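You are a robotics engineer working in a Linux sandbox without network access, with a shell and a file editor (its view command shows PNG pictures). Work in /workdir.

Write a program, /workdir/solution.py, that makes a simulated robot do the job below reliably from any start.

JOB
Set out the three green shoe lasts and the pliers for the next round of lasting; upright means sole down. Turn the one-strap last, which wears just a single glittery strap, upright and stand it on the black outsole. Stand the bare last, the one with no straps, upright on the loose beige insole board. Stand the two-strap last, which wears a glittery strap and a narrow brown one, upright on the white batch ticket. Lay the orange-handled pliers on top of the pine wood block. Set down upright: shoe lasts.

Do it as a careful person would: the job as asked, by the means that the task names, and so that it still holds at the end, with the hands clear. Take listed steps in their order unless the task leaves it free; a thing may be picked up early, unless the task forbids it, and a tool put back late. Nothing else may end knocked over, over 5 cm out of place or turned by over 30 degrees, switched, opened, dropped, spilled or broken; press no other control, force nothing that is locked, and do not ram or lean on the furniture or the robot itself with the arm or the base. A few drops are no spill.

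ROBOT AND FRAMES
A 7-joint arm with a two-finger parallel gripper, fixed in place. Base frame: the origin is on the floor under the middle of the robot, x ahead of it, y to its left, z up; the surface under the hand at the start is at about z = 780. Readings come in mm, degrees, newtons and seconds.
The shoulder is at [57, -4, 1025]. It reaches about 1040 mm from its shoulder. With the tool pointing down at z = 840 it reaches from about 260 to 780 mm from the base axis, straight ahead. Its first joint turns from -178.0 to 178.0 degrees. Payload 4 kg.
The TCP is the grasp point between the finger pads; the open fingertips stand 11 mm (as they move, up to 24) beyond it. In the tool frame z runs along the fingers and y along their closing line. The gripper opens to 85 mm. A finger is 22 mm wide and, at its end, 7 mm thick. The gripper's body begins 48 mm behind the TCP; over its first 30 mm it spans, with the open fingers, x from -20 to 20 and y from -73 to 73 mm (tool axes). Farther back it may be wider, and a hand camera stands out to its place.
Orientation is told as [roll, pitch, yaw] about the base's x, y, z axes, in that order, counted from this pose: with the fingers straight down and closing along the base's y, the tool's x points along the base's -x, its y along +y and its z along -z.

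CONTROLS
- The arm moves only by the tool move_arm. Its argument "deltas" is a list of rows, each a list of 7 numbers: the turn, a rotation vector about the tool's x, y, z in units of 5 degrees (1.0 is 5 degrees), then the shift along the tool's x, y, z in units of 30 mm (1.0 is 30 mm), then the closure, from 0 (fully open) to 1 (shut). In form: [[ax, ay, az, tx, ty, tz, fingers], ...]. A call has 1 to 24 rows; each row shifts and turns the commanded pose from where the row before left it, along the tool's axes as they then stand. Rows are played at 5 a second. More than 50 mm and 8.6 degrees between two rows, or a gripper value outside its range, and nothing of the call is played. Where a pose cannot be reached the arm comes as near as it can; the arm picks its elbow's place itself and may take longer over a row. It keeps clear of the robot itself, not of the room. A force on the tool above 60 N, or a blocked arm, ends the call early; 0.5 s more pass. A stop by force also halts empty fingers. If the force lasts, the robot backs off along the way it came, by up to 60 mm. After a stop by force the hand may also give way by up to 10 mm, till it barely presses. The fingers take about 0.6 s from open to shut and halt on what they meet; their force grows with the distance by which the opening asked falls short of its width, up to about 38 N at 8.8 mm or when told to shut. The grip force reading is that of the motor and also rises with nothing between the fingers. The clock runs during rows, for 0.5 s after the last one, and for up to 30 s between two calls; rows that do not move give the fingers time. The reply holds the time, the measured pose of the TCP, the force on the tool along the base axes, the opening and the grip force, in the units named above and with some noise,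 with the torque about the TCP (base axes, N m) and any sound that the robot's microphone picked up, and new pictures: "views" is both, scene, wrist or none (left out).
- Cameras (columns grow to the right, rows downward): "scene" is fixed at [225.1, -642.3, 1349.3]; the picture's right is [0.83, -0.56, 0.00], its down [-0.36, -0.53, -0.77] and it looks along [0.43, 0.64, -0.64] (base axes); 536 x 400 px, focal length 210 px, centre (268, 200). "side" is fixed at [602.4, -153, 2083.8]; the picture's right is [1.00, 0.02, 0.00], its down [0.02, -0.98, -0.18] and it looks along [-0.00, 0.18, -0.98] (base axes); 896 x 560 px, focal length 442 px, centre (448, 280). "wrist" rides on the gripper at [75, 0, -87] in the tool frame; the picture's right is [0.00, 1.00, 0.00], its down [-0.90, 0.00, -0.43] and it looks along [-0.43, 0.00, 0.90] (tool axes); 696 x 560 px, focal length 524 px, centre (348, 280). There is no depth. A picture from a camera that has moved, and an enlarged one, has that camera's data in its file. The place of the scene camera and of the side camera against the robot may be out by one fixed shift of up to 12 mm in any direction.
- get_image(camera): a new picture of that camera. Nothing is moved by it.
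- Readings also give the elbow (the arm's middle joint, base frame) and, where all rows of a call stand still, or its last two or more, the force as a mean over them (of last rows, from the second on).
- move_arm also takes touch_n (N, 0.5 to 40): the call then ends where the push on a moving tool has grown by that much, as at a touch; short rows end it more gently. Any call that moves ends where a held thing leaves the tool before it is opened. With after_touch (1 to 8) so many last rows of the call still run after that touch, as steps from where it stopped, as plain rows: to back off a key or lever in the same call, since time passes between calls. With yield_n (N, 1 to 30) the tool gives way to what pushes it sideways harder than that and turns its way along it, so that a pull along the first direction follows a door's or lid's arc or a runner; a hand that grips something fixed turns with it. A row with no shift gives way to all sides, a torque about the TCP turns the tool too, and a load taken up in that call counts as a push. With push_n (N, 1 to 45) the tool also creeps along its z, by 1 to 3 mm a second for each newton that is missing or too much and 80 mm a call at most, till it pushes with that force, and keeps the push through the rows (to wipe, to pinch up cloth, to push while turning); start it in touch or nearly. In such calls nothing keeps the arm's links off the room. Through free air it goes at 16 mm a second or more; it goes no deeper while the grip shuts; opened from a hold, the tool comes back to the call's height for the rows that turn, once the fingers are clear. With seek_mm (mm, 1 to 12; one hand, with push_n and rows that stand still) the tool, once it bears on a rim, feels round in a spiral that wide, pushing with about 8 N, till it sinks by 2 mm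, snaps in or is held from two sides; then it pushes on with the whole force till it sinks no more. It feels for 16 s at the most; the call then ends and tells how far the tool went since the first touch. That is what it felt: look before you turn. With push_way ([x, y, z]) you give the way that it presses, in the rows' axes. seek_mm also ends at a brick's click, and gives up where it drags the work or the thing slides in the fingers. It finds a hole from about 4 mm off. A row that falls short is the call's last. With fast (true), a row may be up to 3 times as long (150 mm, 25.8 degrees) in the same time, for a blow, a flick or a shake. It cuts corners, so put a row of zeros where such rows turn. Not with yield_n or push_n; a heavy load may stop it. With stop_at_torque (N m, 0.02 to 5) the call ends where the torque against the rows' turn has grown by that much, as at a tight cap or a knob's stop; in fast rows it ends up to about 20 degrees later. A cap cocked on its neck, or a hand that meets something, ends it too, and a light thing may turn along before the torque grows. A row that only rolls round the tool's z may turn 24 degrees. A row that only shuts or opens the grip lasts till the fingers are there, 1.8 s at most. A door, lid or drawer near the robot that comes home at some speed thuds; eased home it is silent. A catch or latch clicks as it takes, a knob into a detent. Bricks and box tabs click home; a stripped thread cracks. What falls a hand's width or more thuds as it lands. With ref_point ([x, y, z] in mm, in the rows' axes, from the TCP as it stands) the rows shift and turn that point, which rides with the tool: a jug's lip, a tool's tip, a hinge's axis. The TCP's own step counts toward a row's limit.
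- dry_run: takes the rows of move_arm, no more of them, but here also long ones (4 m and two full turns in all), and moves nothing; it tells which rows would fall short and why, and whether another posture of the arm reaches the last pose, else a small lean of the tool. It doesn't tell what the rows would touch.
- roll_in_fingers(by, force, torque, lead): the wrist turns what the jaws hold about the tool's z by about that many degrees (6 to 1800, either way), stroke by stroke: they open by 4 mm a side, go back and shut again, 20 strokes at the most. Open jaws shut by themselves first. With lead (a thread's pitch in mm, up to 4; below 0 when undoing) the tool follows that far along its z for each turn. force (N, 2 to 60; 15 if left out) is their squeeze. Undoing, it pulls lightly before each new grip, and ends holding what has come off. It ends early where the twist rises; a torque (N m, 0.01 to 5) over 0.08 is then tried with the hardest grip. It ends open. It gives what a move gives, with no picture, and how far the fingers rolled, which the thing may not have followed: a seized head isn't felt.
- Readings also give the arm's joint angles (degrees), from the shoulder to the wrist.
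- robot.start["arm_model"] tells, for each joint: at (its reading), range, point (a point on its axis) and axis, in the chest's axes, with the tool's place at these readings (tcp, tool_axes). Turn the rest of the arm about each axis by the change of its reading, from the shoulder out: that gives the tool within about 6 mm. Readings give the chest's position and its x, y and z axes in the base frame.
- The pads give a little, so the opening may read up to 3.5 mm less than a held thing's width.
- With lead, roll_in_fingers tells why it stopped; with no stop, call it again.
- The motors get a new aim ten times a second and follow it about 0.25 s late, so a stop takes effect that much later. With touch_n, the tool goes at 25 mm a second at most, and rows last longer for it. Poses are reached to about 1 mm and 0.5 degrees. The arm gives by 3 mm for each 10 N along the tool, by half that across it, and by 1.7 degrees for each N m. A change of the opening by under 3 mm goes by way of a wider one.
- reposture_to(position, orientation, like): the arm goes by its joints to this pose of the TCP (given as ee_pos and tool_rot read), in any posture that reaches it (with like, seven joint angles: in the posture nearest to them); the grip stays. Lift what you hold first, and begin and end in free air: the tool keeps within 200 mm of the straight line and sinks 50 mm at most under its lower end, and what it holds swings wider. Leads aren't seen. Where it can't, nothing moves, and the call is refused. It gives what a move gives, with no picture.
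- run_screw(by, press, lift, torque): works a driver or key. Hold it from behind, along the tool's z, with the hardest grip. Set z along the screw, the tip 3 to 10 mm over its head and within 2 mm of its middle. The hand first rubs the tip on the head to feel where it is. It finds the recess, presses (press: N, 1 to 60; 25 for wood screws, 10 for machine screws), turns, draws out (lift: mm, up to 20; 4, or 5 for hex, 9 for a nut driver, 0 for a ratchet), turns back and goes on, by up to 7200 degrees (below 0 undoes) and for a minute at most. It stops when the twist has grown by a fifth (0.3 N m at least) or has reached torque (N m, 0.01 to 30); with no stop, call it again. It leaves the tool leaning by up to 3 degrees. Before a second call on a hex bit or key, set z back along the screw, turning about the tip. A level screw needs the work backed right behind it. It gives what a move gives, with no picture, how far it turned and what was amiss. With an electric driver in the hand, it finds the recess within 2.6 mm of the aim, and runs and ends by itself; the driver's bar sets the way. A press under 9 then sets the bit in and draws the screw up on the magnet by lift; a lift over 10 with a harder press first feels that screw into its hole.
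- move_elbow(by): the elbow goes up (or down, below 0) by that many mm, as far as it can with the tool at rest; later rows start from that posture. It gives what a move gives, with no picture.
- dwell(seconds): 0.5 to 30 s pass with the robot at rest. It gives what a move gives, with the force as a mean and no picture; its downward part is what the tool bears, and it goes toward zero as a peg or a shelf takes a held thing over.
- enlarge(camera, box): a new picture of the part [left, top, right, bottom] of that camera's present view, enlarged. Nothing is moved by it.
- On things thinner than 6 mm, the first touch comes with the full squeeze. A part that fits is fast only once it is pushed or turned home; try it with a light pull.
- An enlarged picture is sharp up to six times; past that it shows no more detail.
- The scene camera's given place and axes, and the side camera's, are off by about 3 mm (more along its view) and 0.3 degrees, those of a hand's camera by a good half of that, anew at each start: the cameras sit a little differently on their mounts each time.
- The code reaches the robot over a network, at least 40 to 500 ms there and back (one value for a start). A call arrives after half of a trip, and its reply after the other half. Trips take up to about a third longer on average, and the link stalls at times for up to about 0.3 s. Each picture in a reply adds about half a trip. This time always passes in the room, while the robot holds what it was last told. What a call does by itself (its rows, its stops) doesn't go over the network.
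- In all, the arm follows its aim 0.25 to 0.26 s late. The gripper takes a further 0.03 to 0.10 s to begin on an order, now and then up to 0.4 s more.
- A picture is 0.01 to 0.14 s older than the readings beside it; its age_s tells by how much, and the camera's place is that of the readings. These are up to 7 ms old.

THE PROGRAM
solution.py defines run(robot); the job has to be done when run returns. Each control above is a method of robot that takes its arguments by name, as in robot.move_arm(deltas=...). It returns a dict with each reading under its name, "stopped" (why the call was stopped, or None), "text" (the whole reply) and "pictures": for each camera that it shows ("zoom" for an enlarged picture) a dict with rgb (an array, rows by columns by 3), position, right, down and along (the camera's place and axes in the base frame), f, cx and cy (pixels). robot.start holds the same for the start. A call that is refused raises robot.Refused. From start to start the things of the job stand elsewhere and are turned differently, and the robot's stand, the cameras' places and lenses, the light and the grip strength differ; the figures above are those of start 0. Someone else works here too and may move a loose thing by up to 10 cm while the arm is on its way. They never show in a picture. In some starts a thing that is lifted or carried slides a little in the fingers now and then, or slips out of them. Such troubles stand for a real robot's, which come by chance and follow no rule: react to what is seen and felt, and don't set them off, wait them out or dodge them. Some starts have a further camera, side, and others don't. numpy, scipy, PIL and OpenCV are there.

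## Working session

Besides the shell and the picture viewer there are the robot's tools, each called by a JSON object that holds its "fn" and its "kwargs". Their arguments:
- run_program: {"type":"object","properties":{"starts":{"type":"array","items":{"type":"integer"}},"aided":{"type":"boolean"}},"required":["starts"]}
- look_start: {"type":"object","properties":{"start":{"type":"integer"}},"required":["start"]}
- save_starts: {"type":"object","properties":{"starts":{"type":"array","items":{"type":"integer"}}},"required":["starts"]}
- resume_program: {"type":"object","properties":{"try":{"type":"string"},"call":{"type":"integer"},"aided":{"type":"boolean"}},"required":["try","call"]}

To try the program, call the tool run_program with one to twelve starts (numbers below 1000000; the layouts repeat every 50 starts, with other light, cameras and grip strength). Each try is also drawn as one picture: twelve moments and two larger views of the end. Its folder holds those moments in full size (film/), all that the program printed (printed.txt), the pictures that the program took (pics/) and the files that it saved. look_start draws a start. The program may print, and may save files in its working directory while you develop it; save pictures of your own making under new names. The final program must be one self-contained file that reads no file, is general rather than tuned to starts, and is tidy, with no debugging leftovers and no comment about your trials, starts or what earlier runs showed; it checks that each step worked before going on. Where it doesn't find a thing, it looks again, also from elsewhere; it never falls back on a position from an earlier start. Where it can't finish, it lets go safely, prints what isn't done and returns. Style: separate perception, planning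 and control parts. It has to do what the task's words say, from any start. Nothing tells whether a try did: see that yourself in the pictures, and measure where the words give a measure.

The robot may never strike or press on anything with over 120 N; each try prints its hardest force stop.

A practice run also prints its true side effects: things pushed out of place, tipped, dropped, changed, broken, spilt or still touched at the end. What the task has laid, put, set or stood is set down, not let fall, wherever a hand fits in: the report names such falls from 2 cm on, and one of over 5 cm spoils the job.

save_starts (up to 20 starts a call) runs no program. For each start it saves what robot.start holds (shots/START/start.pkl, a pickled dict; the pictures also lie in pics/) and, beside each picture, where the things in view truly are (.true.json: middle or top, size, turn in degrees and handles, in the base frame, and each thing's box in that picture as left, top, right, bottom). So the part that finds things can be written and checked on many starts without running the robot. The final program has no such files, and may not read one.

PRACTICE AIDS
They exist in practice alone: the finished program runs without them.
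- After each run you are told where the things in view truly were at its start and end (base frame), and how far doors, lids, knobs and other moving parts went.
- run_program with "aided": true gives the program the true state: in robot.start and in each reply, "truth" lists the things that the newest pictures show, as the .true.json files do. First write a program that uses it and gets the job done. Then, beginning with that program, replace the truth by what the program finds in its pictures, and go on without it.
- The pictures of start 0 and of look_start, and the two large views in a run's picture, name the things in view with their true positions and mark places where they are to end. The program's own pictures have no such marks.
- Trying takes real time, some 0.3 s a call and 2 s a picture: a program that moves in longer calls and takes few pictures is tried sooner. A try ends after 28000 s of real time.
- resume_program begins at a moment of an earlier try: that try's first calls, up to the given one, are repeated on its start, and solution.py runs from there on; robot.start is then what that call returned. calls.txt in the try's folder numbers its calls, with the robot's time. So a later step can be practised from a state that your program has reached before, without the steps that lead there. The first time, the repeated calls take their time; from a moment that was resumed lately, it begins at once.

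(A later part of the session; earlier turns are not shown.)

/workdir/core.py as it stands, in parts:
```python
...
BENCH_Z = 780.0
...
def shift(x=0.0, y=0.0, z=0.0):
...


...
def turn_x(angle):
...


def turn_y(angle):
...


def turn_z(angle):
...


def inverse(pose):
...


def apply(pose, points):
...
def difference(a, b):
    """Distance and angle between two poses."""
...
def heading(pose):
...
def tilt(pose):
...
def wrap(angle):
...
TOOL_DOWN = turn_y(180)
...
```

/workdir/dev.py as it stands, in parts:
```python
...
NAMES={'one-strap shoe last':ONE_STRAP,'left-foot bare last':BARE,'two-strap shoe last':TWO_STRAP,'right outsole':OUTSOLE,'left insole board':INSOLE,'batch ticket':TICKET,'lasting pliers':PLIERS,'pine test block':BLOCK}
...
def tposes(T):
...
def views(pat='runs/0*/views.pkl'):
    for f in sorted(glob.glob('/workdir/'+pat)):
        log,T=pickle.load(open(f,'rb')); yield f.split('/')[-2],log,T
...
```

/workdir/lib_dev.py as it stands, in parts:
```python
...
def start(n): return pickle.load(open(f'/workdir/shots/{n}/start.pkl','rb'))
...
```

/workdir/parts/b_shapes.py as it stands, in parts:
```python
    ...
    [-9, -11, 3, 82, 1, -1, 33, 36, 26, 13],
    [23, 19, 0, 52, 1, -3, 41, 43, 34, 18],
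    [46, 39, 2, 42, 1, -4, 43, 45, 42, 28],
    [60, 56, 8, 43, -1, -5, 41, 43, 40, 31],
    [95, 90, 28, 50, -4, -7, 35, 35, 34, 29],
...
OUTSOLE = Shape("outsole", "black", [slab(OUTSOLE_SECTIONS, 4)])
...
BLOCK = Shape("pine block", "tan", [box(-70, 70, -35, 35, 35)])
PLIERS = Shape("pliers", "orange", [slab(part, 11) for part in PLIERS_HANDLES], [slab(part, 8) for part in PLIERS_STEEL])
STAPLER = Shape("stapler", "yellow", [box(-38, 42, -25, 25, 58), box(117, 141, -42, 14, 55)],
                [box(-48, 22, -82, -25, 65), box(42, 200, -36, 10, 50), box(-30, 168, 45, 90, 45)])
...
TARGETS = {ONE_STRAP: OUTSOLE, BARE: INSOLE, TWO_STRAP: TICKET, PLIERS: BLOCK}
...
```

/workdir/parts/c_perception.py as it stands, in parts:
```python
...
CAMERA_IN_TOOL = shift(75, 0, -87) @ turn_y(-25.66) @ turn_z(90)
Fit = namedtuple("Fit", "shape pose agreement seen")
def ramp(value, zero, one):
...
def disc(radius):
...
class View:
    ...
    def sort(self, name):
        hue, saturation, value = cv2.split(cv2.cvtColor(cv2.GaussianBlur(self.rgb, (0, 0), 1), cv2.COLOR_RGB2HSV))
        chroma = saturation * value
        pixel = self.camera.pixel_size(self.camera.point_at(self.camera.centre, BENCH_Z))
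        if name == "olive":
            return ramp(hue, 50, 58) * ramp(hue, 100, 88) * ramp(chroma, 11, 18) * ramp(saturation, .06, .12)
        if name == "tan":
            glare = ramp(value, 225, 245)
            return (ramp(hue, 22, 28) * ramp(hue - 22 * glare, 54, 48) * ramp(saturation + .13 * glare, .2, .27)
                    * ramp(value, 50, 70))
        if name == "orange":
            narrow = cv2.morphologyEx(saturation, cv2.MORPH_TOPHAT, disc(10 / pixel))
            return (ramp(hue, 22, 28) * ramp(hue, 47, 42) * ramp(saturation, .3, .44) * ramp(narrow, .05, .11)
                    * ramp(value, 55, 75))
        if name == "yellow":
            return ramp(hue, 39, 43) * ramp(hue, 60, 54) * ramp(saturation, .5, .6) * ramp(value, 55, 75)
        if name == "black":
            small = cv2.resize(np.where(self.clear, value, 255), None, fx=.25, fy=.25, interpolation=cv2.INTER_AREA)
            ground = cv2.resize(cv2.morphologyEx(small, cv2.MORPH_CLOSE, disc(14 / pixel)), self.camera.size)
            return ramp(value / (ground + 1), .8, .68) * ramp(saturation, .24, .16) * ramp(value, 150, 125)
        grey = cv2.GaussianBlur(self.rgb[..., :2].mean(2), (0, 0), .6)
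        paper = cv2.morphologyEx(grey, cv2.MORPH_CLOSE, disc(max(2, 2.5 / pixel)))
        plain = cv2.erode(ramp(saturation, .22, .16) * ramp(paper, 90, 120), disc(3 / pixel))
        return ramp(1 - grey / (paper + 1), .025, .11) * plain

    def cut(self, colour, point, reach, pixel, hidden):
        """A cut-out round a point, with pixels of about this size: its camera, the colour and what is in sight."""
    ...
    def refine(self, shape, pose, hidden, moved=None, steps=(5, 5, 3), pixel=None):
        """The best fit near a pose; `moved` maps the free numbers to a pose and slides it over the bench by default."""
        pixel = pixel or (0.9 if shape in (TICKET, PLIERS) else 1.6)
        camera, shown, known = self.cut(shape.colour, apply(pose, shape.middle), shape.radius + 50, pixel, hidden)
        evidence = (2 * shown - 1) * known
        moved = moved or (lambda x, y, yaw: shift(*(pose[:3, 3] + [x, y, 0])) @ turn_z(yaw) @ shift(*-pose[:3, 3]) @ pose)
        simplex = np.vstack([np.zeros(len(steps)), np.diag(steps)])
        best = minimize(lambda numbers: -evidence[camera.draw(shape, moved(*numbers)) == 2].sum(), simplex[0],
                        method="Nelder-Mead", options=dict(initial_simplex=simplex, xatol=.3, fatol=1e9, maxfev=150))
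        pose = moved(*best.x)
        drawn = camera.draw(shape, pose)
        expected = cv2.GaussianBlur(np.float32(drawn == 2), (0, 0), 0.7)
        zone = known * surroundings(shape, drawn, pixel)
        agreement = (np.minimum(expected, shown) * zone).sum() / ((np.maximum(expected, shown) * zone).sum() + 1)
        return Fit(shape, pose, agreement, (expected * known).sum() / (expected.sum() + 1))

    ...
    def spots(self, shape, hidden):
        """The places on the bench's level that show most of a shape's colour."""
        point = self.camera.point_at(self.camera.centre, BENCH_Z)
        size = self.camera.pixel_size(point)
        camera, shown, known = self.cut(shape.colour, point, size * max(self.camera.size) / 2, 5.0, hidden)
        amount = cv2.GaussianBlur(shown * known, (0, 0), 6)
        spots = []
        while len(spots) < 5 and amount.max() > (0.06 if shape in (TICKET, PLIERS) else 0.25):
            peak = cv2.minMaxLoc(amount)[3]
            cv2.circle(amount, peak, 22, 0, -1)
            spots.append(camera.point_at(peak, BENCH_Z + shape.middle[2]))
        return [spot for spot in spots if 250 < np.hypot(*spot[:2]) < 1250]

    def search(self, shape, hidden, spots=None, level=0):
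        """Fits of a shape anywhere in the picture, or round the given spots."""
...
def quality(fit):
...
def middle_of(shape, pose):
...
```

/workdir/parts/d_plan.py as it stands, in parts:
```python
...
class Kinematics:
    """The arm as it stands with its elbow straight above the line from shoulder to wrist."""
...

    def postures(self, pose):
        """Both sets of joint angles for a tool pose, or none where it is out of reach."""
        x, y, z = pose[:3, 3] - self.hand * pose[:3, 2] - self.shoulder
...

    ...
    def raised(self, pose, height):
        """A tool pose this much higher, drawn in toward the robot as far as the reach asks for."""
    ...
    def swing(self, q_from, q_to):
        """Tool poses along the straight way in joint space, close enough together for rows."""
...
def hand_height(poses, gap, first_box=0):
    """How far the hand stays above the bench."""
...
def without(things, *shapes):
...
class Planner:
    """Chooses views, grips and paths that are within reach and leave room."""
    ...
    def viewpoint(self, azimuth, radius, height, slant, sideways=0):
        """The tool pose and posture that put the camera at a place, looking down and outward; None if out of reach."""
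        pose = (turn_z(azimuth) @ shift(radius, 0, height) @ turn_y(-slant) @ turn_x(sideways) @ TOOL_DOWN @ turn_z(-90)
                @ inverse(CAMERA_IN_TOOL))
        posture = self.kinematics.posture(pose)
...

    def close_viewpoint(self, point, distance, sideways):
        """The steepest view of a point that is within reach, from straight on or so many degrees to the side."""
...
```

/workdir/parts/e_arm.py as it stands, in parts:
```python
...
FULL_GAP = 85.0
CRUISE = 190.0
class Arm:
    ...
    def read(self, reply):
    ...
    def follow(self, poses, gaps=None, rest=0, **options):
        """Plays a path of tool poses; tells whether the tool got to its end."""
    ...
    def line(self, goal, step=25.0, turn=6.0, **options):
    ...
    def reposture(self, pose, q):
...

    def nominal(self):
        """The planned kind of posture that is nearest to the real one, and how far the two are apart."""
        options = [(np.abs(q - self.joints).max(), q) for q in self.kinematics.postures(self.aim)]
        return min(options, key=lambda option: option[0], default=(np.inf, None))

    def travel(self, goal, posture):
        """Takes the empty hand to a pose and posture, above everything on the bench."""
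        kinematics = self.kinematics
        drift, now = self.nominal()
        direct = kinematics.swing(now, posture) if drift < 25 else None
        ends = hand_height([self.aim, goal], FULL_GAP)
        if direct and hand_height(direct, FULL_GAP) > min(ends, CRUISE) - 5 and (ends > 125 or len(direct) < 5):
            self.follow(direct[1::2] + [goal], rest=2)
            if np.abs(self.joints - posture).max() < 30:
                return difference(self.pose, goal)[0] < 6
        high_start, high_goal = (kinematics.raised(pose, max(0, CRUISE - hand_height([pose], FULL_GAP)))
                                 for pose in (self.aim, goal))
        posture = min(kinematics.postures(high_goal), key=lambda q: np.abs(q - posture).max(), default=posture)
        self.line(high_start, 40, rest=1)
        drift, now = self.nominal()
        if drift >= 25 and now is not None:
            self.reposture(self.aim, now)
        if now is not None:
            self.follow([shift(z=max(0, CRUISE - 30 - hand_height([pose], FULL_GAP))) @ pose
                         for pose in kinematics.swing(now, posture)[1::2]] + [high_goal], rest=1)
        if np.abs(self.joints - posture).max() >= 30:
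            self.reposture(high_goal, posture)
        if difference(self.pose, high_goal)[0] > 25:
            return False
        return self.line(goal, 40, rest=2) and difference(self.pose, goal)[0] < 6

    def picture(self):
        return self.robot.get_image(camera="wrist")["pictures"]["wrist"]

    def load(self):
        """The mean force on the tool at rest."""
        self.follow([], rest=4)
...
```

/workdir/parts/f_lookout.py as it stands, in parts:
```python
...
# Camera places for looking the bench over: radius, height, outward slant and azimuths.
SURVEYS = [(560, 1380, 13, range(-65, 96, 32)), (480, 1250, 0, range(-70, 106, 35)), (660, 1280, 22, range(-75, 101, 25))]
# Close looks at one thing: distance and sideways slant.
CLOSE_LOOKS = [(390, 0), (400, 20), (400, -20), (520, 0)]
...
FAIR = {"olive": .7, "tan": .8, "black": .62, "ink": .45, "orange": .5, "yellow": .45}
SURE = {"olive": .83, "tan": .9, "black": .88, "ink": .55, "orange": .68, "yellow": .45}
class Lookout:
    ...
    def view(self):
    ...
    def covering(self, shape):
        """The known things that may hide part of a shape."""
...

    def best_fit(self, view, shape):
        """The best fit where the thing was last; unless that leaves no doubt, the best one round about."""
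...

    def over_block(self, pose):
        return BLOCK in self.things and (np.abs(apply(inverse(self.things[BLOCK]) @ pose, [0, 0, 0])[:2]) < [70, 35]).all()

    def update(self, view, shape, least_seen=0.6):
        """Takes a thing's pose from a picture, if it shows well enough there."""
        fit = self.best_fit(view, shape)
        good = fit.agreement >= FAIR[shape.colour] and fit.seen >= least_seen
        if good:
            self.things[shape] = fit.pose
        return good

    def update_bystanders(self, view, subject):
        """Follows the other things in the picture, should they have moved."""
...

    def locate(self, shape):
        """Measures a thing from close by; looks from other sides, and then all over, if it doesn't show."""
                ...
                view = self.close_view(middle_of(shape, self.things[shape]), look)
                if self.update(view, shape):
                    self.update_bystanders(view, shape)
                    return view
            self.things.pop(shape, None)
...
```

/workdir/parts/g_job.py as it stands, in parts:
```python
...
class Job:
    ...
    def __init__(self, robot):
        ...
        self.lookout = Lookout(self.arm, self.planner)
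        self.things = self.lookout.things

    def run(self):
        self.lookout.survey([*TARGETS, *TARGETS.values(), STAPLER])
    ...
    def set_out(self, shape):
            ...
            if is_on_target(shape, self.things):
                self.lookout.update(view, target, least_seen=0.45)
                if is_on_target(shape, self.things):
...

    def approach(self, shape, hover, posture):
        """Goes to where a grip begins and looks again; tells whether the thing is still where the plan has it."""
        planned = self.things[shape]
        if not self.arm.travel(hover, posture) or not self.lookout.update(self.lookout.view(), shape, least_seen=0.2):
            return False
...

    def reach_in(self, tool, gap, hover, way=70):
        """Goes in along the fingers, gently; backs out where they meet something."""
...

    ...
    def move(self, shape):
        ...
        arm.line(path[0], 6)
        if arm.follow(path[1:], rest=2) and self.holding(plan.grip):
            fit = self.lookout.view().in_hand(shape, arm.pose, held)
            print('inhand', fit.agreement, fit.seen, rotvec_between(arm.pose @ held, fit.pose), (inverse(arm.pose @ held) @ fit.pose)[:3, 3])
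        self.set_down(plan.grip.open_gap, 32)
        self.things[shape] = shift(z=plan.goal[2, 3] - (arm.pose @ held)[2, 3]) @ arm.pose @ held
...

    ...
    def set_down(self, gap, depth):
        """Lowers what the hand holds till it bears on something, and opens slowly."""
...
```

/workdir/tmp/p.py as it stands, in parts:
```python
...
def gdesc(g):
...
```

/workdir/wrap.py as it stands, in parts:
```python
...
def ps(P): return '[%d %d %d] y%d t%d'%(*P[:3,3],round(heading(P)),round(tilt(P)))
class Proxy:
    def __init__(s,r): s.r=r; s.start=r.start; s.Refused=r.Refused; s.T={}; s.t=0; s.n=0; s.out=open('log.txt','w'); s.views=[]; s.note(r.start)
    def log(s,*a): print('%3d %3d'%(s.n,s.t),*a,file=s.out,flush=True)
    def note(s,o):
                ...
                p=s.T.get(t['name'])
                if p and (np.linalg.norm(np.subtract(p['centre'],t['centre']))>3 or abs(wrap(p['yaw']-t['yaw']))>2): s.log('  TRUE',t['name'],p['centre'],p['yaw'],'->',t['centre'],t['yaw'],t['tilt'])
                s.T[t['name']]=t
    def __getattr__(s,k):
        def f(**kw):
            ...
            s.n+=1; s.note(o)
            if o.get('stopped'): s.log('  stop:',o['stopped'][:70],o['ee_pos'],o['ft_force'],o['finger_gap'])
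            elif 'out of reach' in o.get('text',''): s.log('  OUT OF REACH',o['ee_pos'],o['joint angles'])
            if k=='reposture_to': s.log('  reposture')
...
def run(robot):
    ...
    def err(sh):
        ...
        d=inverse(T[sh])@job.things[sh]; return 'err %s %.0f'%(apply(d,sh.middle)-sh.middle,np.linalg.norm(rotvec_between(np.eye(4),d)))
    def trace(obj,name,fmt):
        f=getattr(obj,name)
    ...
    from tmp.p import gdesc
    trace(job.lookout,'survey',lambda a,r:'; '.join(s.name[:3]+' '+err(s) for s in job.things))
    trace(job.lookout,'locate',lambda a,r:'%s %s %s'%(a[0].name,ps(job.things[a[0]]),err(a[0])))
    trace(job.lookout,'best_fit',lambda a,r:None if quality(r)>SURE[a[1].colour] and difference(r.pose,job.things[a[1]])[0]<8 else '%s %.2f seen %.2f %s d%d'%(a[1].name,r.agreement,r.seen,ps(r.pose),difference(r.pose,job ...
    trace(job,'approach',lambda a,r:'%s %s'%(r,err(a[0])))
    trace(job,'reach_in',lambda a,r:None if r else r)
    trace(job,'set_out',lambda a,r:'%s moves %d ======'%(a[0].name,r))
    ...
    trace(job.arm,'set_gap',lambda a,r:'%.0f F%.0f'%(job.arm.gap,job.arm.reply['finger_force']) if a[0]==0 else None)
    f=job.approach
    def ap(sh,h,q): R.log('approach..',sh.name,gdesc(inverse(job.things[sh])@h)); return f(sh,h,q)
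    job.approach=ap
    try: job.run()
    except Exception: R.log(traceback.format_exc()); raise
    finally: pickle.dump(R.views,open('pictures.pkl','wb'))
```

```bash
cd /workdir && python - <<'E'
def sub(p,*pairs):
    p='/workdir/'+p; s=open(p).read()
    for a,b in zip(pairs[::2],pairs[1::2]):
        if isinstance(a,tuple): i=s.index(a[0]); j=s.index(a[1],i) if a[1] else len(s); s=s[:i]+b+s[j:]
        else: assert a in s,a; s=s.replace(a,b)
    open(p,'w').write(s)
open('/workdir/ed.py','w').write('''def sub(p,*pairs):
    p='/workdir/'+p; s=open(p).read()
    for a,b in zip(pairs[::2],pairs[1::2]):
        if isinstance(a,tuple): i=s.index(a[0]); j=s.index(a[1],i) if a[1] else len(s); s=s[:i]+b+s[j:]
        else: assert a in s,a; s=s.replace(a,b)
    open(p,'w').write(s)
''')
sub('parts/b_shapes.py',"[23, 19, 0, 52, 1, -3, 41, 43, 34, 18]","[25, 21, 0, 51, 1, -3, 41, 43, 35, 19]","[60, 56, 8, 43, -1, -5, 41, 43, 40, 31]","[62, 58, 9, 43, -1, -5, 41, 43, 40, 31]")
sub('parts/d_plan.py',"""turn_x(sideways) @ TOOL_DOWN @ turn_z(-90)
                @ inverse(CAMERA_IN_TOOL))""","""turn_x(sideways) @ TOOL_DOWN
                @ inverse(CAMERA_IN_TOOL))""",
"    def postures(self, pose):",'''    def elbow(self, q):
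        return apply(shift(*self.shoulder) @ turn_z(q[0]) @ turn_y(q[1]), [0, 0, self.upper_arm])

    def postures(self, pose):''')
sub('parts/e_arm.py',("    def nominal(self):","    def picture(self):"),'''    def nominal(self):
        """The planned kind of posture that is nearest to the real one, with its rolls wound as the real ones are."""
        options = [self.joints + wrap(q - self.joints) for q in self.kinematics.postures(self.aim)]
        return min(options, key=lambda q: np.abs(q - self.joints)[4:].sum(), default=self.joints)

    def raise_elbow(self):
        """The arm lets its elbow wander sideways; this brings it back up."""
        if np.linalg.norm(self.kinematics.elbow(self.nominal()) - self.reply["elbow"]) > 90:
            self.read(self.robot.move_elbow(by=300))

    def has_posture(self, q):
        return (np.abs(self.joints - q)[4:].max() < 60
                and np.linalg.norm(self.kinematics.elbow(q) - self.reply["elbow"]) < 200)

    def travel(self, goal, posture):
        """Takes the empty hand to a pose and posture, above everything on the bench."""
        kinematics = self.kinematics
        self.raise_elbow()
        direct, ends = kinematics.swing(self.nominal(), posture), hand_height([self.aim, goal], FULL_GAP)
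        if hand_height(direct, FULL_GAP) > min(ends, CRUISE) - 5 and (ends > 125 or len(direct) < 5):
            arrived = self.follow(direct[1::2] + [goal], rest=2)
            self.raise_elbow()
            if arrived and self.has_posture(posture):
                return True
        high_start, high_goal = (kinematics.raised(pose, max(0, CRUISE - hand_height([pose], FULL_GAP)))
                                 for pose in (self.aim, goal))
        posture = min(kinematics.postures(high_goal), key=lambda q: np.abs(q - posture).max(), default=posture)
        self.line(high_start, 40)
        arrived = self.follow([shift(z=max(0, CRUISE - 30 - hand_height([pose], FULL_GAP))) @ pose
                               for pose in kinematics.swing(self.nominal(), posture)[1::2]] + [high_goal], rest=1)
        self.raise_elbow()
        if not (arrived and self.has_posture(posture)):
            arrived = self.reposture(high_goal, posture) or arrived
        return arrived and self.line(goal, 40, rest=2)

''')
sub('parts/c_perception.py','''        grey = cv2.GaussianBlur(self.rgb[..., :2]''','''        if name == "edge":
            return ramp(cv2.morphologyEx(np.log(value + 5), cv2.MORPH_GRADIENT, disc(3)), .18, .3)
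        grey = cv2.GaussianBlur(self.rgb[..., :2]''',
'''        return Fit(shape, pose, agreement,''','''        if shape is OUTSOLE:  # shadows and glare can be as dark, but they have no sharp outline
            outline = known * (drawn > cv2.erode(drawn, disc(1)))
            edges = self.cut("edge", *area)[1]
            agreement *= ramp((edges * outline).sum() / (outline.sum() + 1), .35, .7)
        return Fit(shape, pose, agreement,''',
'''        camera, shown, known = self.cut(shape.colour, apply(pose, shape.middle), shape.radius + 50, pixel, hidden)
''','''        area = apply(pose, shape.middle), shape.radius + 50, pixel, hidden
        camera, shown, known = self.cut(shape.colour, *area)
''',"if 250 < np.hypot(*spot[:2]) < 1250","if 300 < np.hypot(*spot[:2]) < 1250")
sub('parts/f_lookout.py',("SURVEYS =","# Close looks"),"SURVEYS = [(510, 1340, 13, range(-66, 100, 27)), (640, 1230, 24, range(-76, 100, 22)), (480, 1230, 0, range(-70, 106, 35))]\n",
("    def best_fit(","    def over_block"),'''    def best_fit(self, view, shape, reach=260):
        """The best fit where the thing was last; unless that leaves no doubt, the best one within reach of there."""
        pose, hidden = self.things[shape], self.covering(shape)
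        local, point = view.refine(shape, pose, hidden), middle_of(shape, pose)
        if local.agreement >= SURE[shape.colour] and local.seen > 0.4 and difference(local.pose, pose)[0] < 10:
            return local
        spots = [point] + [spot for spot in view.spots(shape, hidden) if 60 < np.linalg.norm(spot - point) < reach]
        fits = [local] + view.search(shape, hidden, spots)
        if shape is PLIERS:
            fits += view.search(shape, without(hidden, BLOCK), spots, level=35)
            fits = [fit for fit in fits if self.over_block(fit.pose) == (fit.pose[2, 3] > BENCH_Z + 20)] or fits
        return max((fit for fit in fits if np.linalg.norm(middle_of(shape, fit.pose) - point) < reach), default=local,
                   key=lambda fit: quality(fit) + 0.02 * (fit is local))

''',
("    def update(self","    def locate"),'''    def follow_up(self, view, shape, least_seen):
        """Takes over the new place of a thing that has clearly moved; tells whether it has."""
        fit = self.best_fit(view, shape, reach=140)
        distance, angle = difference(fit.pose, self.things[shape])
        moved = fit.agreement >= SURE[shape.colour] and fit.seen >= least_seen and (distance > 8 or angle > 5)
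        if moved:
            self.things[shape] = fit.pose
        return moved

    def follow_bystanders(self, view, subject):
        for shape, pose in without(self.things, subject, STAPLER).items():
            if view.refine(shape, pose, self.covering(shape)).seen > 0.9:
                self.follow_up(view, shape, 0.8)

    def still_there(self, shape):
        """Whether a look from where the hand is bears out the known pose of a thing."""
        pose = self.things[shape]
        fit = self.view().refine(shape, pose, self.covering(shape))
        along, across, _ = np.abs((middle_of(shape, fit.pose) - middle_of(shape, pose)) @ turn_z(heading(pose))[:3, :3])
        return fit.agreement > 0.8 * FAIR[shape.colour] and along < 10 and across < 6 and difference(pose, fit.pose)[1] < 5

''',
'''                if self.update(view, shape):
                    self.update_bystanders(view, shape)
''','''                fit = self.best_fit(view, shape)
                if fit.agreement >= FAIR[shape.colour] and fit.seen > 0.4:
                    self.things[shape] = fit.pose
                    self.follow_bystanders(view, shape)
''')
sub('parts/g_job.py',"self.lookout.update(view, target, least_seen=0.45)","self.lookout.follow_up(view, target, least_seen=0.4)",
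("        planned = self.things[shape]\n","    def reach_in"),'''        if not self.arm.travel(hover, posture):
            return False
        doubted, self.doubted = self.doubted, self.things[shape]
        confirmed = doubted is not None and max(difference(doubted, self.things[shape])) < 4
        if self.lookout.still_there(shape) or confirmed:
            self.doubted = None
        return self.doubted is None

''',"        self.things = self.lookout.things\n","        self.things = self.lookout.things\n        self.doubted = None\n",
("        if arm.follow(path[1:], rest=2) and","        self.set_down(plan"),"        arm.follow(path[1:], rest=2)\n")
sub('wrap.py',"if p and (np.linalg","if p and s.quiet!=NAMES[t['name']] and (np.linalg","s.views=[];","s.views=[]; s.quiet=None;",
"            if o.get('stopped'): s.log(","            if 'changed by as much' in (o.get('stopped') or ''): s.log('  touch',o['ee_pos'],o['ft_force'],o['finger_gap'],s.quiet and [(t['centre'],t['tilt']) for t in s.T.values() if NAMES[t['name']] is s.quiet])\n            elif o.get('stopped'): s.log(",
"elif 'out of reach' in o.get('text','')","elif k!='move_elbow' and 'out of reach' in o.get('text','')",
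"[:70]","[:110]",
"    trace(job,'approach',lambda a,r:'%s %s'%(r,err(a[0])))\n","",
("    def ap(","    job.approach"),'''    def ap(sh,h,q):
        r=f(sh,h,q); R.log('approach',sh.name,gdesc(inverse(job.things[sh])@h),r); return r
    f2=job.reach_in
    def ri(*a):
        r=f2(*a); R.quiet=min(job.things,key=lambda s:np.linalg.norm(middle_of(s,job.things[s])-a[0][:3,3]) if s in TARGETS else 1e9); return r
    job.reach_in=ri
    f3=job.lookout.locate
    def lo(sh): R.quiet=None; return f3(sh)
    job.lookout.locate=lo
''',"None if quality(r)>SURE[a[1].colour] and","None if (r.agreement>FAIR[a[1].colour] or r.seen<.1) and",
"'%s %s %s'%(a[0].name,ps(job.things[a[0]]),err(a[0]))","'%s %s %s'%(a[0].name,ps(job.things[a[0]]),err(a[0])) if big(a[0]) else None",
"    def trace(","""    def big(sh):
        T=tposes(R.T); return sh not in T or np.linalg.norm((middle_of(sh,T[sh])-middle_of(sh,job.things[sh]))[:2])>5 or (difference(T[sh],job.things[sh])[1]>4 and sh is not BLOCK)
    def trace(""","for s in job.things))","for s in job.things if big(s)))",
"    finally: pickle","""    finally:
        T=tposes(R.T)
        if len(T)==8: R.log('END',*['%s %s y%d t%d;'%(s.name[:3],np.round((inverse(T[t])@T[s])[:3,3]).astype(int),round(heading(inverse(T[t])@T[s])),round(tilt(T[s]))) for s,t in TARGETS.items()])
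        pickle""")
E
cat > solution.py <<'E'
import sys; sys.path.insert(0,'/workdir')
from wrap import run
E
OMP_NUM_THREADS=1 ./py tmp/s2.py | grep -E "out|strap"; ./py -c "
from dev import *
PL=Planner(Kinematics(start(3)))
for r,z,s,azs in SURVEYS:
    for az in (azs[0],azs[-1]): v=PL.viewpoint(az,r,z,s); print(az,v and v[1])
for r in (400,600,800,1030):
  for l in CLOSE_LOOKS: v=PL.close_viewpoint(apply(turn_z(85),[r,0,800]),*l); print(r,l,v and v[1].round())
"
```

```text
one-strap last  mean [ 0.85 -0.88  0.78  0.93] sd [0.96 1.73 0.16] max [2.82 4.04 0.99] min [0.92 1.   0.12 0.15]
outsole         mean [-0.45 -0.08  0.33  0.92] sd [1.65 1.39 0.39] max [2.85 2.32 1.1 ] min [0.6 1.  0.6]
two-strap last  mean [-0.25 -0.26 -0.06  0.89] sd [0.99 1.84 0.27] max [1.71 4.12 0.67] min [0.78 1.   0.14 0.11]
-66 [ -52.3   22.3    0.    51.2   28.3   99.2 -100.2]
96 [ 121.    35.6    0.    28.6   31.2  112.5 -105. ]
-76 [ -65.3   37.     0.    48.8   30.4   77.3 -108.6]
78 [  99.7   44.1    0.    35.6   32.6   88.3 -114.7]
-70 [ -56.8   22.     0.    71.    25.    92.9 -103.2]
105 [ 129.1   33.     0.    53.3   24.   103.6 -110.4]
400 (390, 0) [ 114.   22.    0.   79.   20.   96. -118.]
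400 (400, 20) [  86.   18.    0.   78.    4.   90. -110.]
400 (400, -20) [ 135.   32.    0.   77.   36.  100. -122.]
400 (520, 0) [ 118.   14.    0.   66.   23.  113. -116.]
600 (390, 0) [ 107.   44.    0.   41.   24.  104. -108.]
600 (400, 20) [  87.   41.    0.   41.    6.   99. -104.]
600 (400, -20) [ 123.   53.    0.   37.   43.  107. -108.]
600 (520, 0) [ 112.   25.    0.   54.   28.  103. -114.]
800 (390, 0) [ 106.   46.    0.   46.   31.   81. -119.]
800 (400, 20) [  88.   51.    0.   27.    9.   89. -104.]
800 (400, -20) [ 120.   62.    0.   26.   49.   95. -119.]
800 (520, 0) [ 108.   38.    0.   39.   31.   95. -113.]
1030 (390, 0) [ 104.   60.    0.   35.   43.   62. -132.]
1030 (400, 20) [  89.   52.    0.   48.   21.   44. -116.]
1030 (400, -20) None
1030 (520, 0) [ 106.   50.    0.   32.   37.   77. -121.]
```

```bash
cd /workdir && wc -l parts/*.py && cat parts/a_geometry.py parts/b_shapes.py
```

```text
   84 parts/a_geometry.py
  151 parts/b_shapes.py
  232 parts/c_perception.py
  352 parts/d_plan.py
  109 parts/e_arm.py
  124 parts/f_lookout.py
  151 parts/g_job.py
 1203 total
from collections import namedtuple
from itertools import product

import cv2
import numpy as np
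from scipy.optimize import minimize
from scipy.spatial import ConvexHull, cKDTree
from scipy.spatial.transform import Rotation

BENCH_Z = 780.0

# ----------------------------------------------------------------------------
# Geometry: poses are 4 x 4 matrices, lengths are mm, angles are degrees
# ----------------------------------------------------------------------------


def shift(x=0.0, y=0.0, z=0.0):
    pose = np.eye(4)
    pose[:3, 3] = x, y, z
    return pose


def spin(rotvec):
    pose = np.eye(4)
    pose[:3, :3] = cv2.Rodrigues(np.radians(np.asarray(rotvec, float)))[0]
    return pose


def turn_x(angle):
    return spin([angle, 0, 0])


def turn_y(angle):
    return spin([0, angle, 0])


def turn_z(angle):
    return spin([0, 0, angle])


def inverse(pose):
    return np.linalg.inv(pose)


def apply(pose, points):
    return np.asarray(points, float) @ pose[:3, :3].T + pose[:3, 3]


def rotvec_between(a, b):
    """The turn that takes pose a to pose b, in a's axes."""
    return Rotation.from_matrix(a[:3, :3].T @ b[:3, :3]).as_rotvec(degrees=True)


def difference(a, b):
    """Distance and angle between two poses."""
    return np.linalg.norm(a[:3, 3] - b[:3, 3]), np.linalg.norm(rotvec_between(a, b))


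def heading(pose):
    return np.degrees(np.arctan2(pose[1, 0], pose[0, 0]))


def tilt(pose):
    return np.degrees(np.arccos(np.clip(pose[2, 2], -1, 1)))


def wrap(angle):
    return (angle + 180.0) % 360.0 - 180.0


def on_bench(x, y, yaw):
    return shift(x, y, BENCH_Z) @ turn_z(yaw)


def between(a, b, step=25.0, turn=6.0):
    """Evenly spaced poses on the straight way from a (left out) to b."""
    distance, angle = difference(a, b)
    count = max(1, int(np.ceil(max(distance / step, angle / turn))))
    rotvec, way = rotvec_between(a, b), b[:3, 3] - a[:3, 3]
    return [shift(*(way * k / count)) @ a @ spin(rotvec * k / count) for k in range(1, count + 1)]


TOOL_DOWN = turn_y(180)


# ----------------------------------------------------------------------------
# Shapes: x runs toward the toe, z up from the face that the thing rests on
# ----------------------------------------------------------------------------

# Cross-sections of the bare (left-foot) last from heel to toe: x at sole and top,
# z at sole and top, middle y at sole and top, four half-widths from sole to top.
LAST_SECTIONS = np.array([
    [-122, -110, 6, 86, 3, 3, 5, 16, 12, 3],
    [-114, -105, 2, 91, 2, 4, 20, 24, 16, 7],
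    [-101, -93, 0, 94, 2, 3, 27, 29, 22, 14],
    [-79, -75, 2, 98, 2, 3, 30, 31, 23, 15],
    [-54, -53, 4, 100, 1, 3, 28, 32, 24, 15],
    [-30, -31, 4, 97, 1, 2, 27, 33, 24, 13],
    [-9, -11, 3, 82, 1, -1, 33, 36, 26, 13],
    [25, 21, 0, 51, 1, -3, 41, 43, 35, 19],
    [46, 39, 2, 42, 1, -4, 43, 45, 42, 28],
    [62, 58, 9, 43, -1, -5, 41, 43, 40, 31],
    [95, 90, 28, 50, -4, -7, 35, 35, 34, 29],
    [121, 116, 42, 56, -7, -8, 29, 29, 29, 27],
    [125, 124, 46, 57, -7, -8, 26, 26, 25, 23]], float)
# Points up one flank of a section: share of the height, which half-width, share of that.
LAST_FLANK = [(0, 0, .9), (.06, 0, 1), (.25, 1, 1), (.58, 2, 1), (.93, 3, 1), (1, 3, .6)]
BROWN_STRAP, GLITTER_STRAP = [5], [7, 8]
LYING_TILT = 103.0

# Slabs from end to end: x, right and left edge, z of the upper face.
OUTSOLE_SECTIONS = [(-121, -4, 4, 4), (-115, -15, 16, 4), (-100, -26, 25, 4), (-60, -29, 28, 4), (-20, -30, 29, 4),
                    (20, -38, 38, 4), (45, -41, 41, 4), (80, -33, 39, 4), (110, -24, 37, 4), (121, -19, 33, 4)]
INSOLE_SECTIONS = [(-121, -4, 6, 8), (-114, -15, 17, 5), (-100, -22, 25, 3), (-60, -25, 27, 6), (-20, -27, 29, 7),
                   (20, -35, 36, 3), (45, -38, 38, 5), (70, -36, 33, 17), (95, -34, 27, 32), (122, -30, 21, 48)]
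PLIERS_HANDLES = [[(-7, 14, 24, 12), (15, 18, 30, 12), (35, 19, 31, 12), (63, 17, 29, 12)],
                  [(-8, -18, -8, 12), (12, -25, -13, 12), (32, -28, -16, 12), (54, -27, -15, 12)]]
PLIERS_STEEL = [[(-95, -20, -15, 12), (-78, -11, 28, 12), (-67, -9, 27, 12), (-55, -4, 10, 14), (-45, -3, 13, 14),
                 (-20, -11, 22, 11), (-8, -18, 24, 11)],
                [(63, 19, 27, 10), (95, 16, 22, 9)], [(54, -25, -17, 10), (98, -18, -12, 9)]]


def loft(rings):
    """The closed surface through rings of points, as quads that face outward, and each quad's band and column."""
    count, size = rings.shape[:2]
    cells = [(band, column) for band in range(count - 1) for column in range(size)]
    quads = [[rings[b, c], rings[b, (c + 1) % size], rings[b + 1, (c + 1) % size], rings[b + 1, c]] for b, c in cells]
    for c in range(size // 2 - 1):
        corners = [c, c + 1, size - 2 - c, size - 1 - c]
        quads += [rings[0, corners[::-1]], rings[-1, corners]]
        cells += [(0, c), (count - 2, c)]
    quads = np.array(quads, float)
    volume = np.sum(quads.mean(1) * normals(quads))
    return quads if volume > 0 else quads[:, ::-1], *np.array(cells).T


def normals(quads):
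    return np.cross(quads[:, 2] - quads[:, 0], quads[:, 3] - quads[:, 1])


def slab(sections, thickness):
    rings = [[(x, left, z - thickness), (x, left, z), (x, right, z), (x, right, z - thickness)]
             for x, right, left, z in sections]
    return loft(np.array(rings, float))[0]


def box(x0, x1, y0, y1, top, thickness=None):
    return slab([(x0, y0, y1, top), (x1, y0, y1, top)], thickness or top)


def surface_points(quads, spacing=9.0):
    points = []
    for a, b, c, d in quads:
        u, v = (np.linspace(0, 1, 2 + int(np.linalg.norm(side) / spacing))[:, None] for side in (b - a, d - a))
        points.append(((a + u * (b - a)) * (1 - v[:, None]) + (d + u * (c - d)) * v[:, None]).reshape(-1, 3))
    points = np.vstack(points)
    return points[np.unique(np.round(points / 4), axis=0, return_index=True)[1]]


def resting(points, roll, lift=0.0):
    """How a last rests on the bench when rolled about its length, with its forepart lifted by so much."""
    rolled, fore = apply(turn_x(roll), points), points[:, 0] > 10
    pitches = np.radians(np.arange(-25, 25, 0.1))[:, None]
    heights = np.cos(pitches) * rolled[:, 2] - np.sin(pitches) * rolled[:, 0]
    best = np.argmin(np.abs(heights[:, fore].min(1) - lift - heights[:, ~fore].min(1)))
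    return shift(z=-heights[best].min()) @ turn_y(np.degrees(pitches[best, 0])) @ turn_x(roll)


class Shape:
    """A thing's surface, which parts of it show its telltale colour, and the ways in which it can rest."""

    def __init__(self, name, colour, painted, plain=(), stances=(np.eye(4),)):
        self.name, self.colour, self.stances = name, colour, list(stances)
        self.quads = np.concatenate([*painted, *plain])
        self.painted = np.arange(len(self.quads)) < sum(map(len, painted))
        self.normals = normals(self.quads)
        self.corners = np.unique(self.quads.reshape(-1, 3), axis=0)
        self.points = surface_points(self.quads)
        self.middle = np.array([0, 0, self.points[:, 2].max() / 2])
        self.radius = np.linalg.norm(self.points - self.middle, axis=1).max()


def last_shape(name, scale, straps):
    s = LAST_SECTIONS
    flank = [(1, *f) for f in LAST_FLANK] + [(-1, *f) for f in LAST_FLANK[::-1]]
    rings = np.stack([np.stack([s[:, 0] + h * (s[:, 1] - s[:, 0]),
                                s[:, 4] + h * (s[:, 5] - s[:, 4]) + side * part * s[:, 6 + column],
                                s[:, 2] + h * (s[:, 3] - s[:, 2])], -1)
                      for side, h, column, part in flank], 1) * scale
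    covered_columns = []
    if straps:
        rings[:, 1:-1, 2] += 3
        covered_columns = [0, 10, 11]
    quads, band, column = loft(rings)
    covered = np.isin(band, straps) | np.isin(column, covered_columns)
    lying = [resting(rings.reshape(-1, 3), roll) for roll in (-LYING_TILT, LYING_TILT)]
    shape = Shape(name, "olive", [quads[~covered]], [quads[covered]], [np.eye(4), *lying])
    shape.toe = rings[10].mean(0)
    return shape


ONE_STRAP = last_shape("one-strap last", [.976, -.978, .995], GLITTER_STRAP)
BARE = last_shape("bare last", [1, 1, 1], [])
TWO_STRAP = last_shape("two-strap last", [.948, .967, .995], GLITTER_STRAP + BROWN_STRAP)
OUTSOLE = Shape("outsole", "black", [slab(OUTSOLE_SECTIONS, 4)])
INSOLE = Shape("insole board", "tan", [slab(INSOLE_SECTIONS, 3)])
TICKET = Shape("batch ticket", "ink",
               [box(-48, -2, 16, 25, 2.1, .1), box(6, 49, 16, 25, 2.1, .1)]
               + [box(-55, 56, y - .2, y + .2, 2.1, .1) for y in (8.3, 0, -8.3, -16.7, -25)],
               [box(-63.5, 63.5, -38, 38, 2)])
BLOCK = Shape("pine block", "tan", [box(-70, 70, -35, 35, 35)])
PLIERS = Shape("pliers", "orange", [slab(part, 11) for part in PLIERS_HANDLES], [slab(part, 8) for part in PLIERS_STEEL])
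STAPLER = Shape("stapler", "yellow", [box(-38, 42, -25, 25, 58), box(117, 141, -42, 14, 55)],
                [box(-48, 22, -82, -25, 65), box(42, 200, -36, 10, 50), box(-30, 168, 45, 90, 45)])
LASTS = [ONE_STRAP, BARE, TWO_STRAP]
TARGETS = {ONE_STRAP: OUTSOLE, BARE: INSOLE, TWO_STRAP: TICKET, PLIERS: BLOCK}


def hand_boxes(gap):
    """The hand as rounded boxes in the tool frame (x0, x1, y0, y1, z0, z1, radius): pads, knuckles, body, camera."""
    half, tip = gap / 2, fingertip(gap)
    finger = [(-11, 11, half, half + 8, tip - 40, tip, 0), (-9, 9, half + 7, half + 11, tip - 42, tip - 17, 3),
              (-9, 9, half + 10, half + 17, tip - 63, tip - 43, 7)]
    other = [(x0, x1, -y1, -y0, *rest) for x0, x1, y0, y1, *rest in finger]
    return np.array([finger[0], other[0], *finger[1:], *other[1:], (-12, 12, -half - 23, half + 23, -80, -56, 8),
                     (-2, 2, -8, 8, -142, -108, 36), (0, 0, 0, 0, -330, -165, 47), (45, 85, -35, 35, -140, -82, 10)])


def fingertip(gap):
    """How far the fingertips stand beyond the TCP."""
    return 24 - 13 * (gap / 85) ** 2


def box_corners(limits):
    return np.array(list(product(limits[:2], limits[2:4], limits[4:6])))
```

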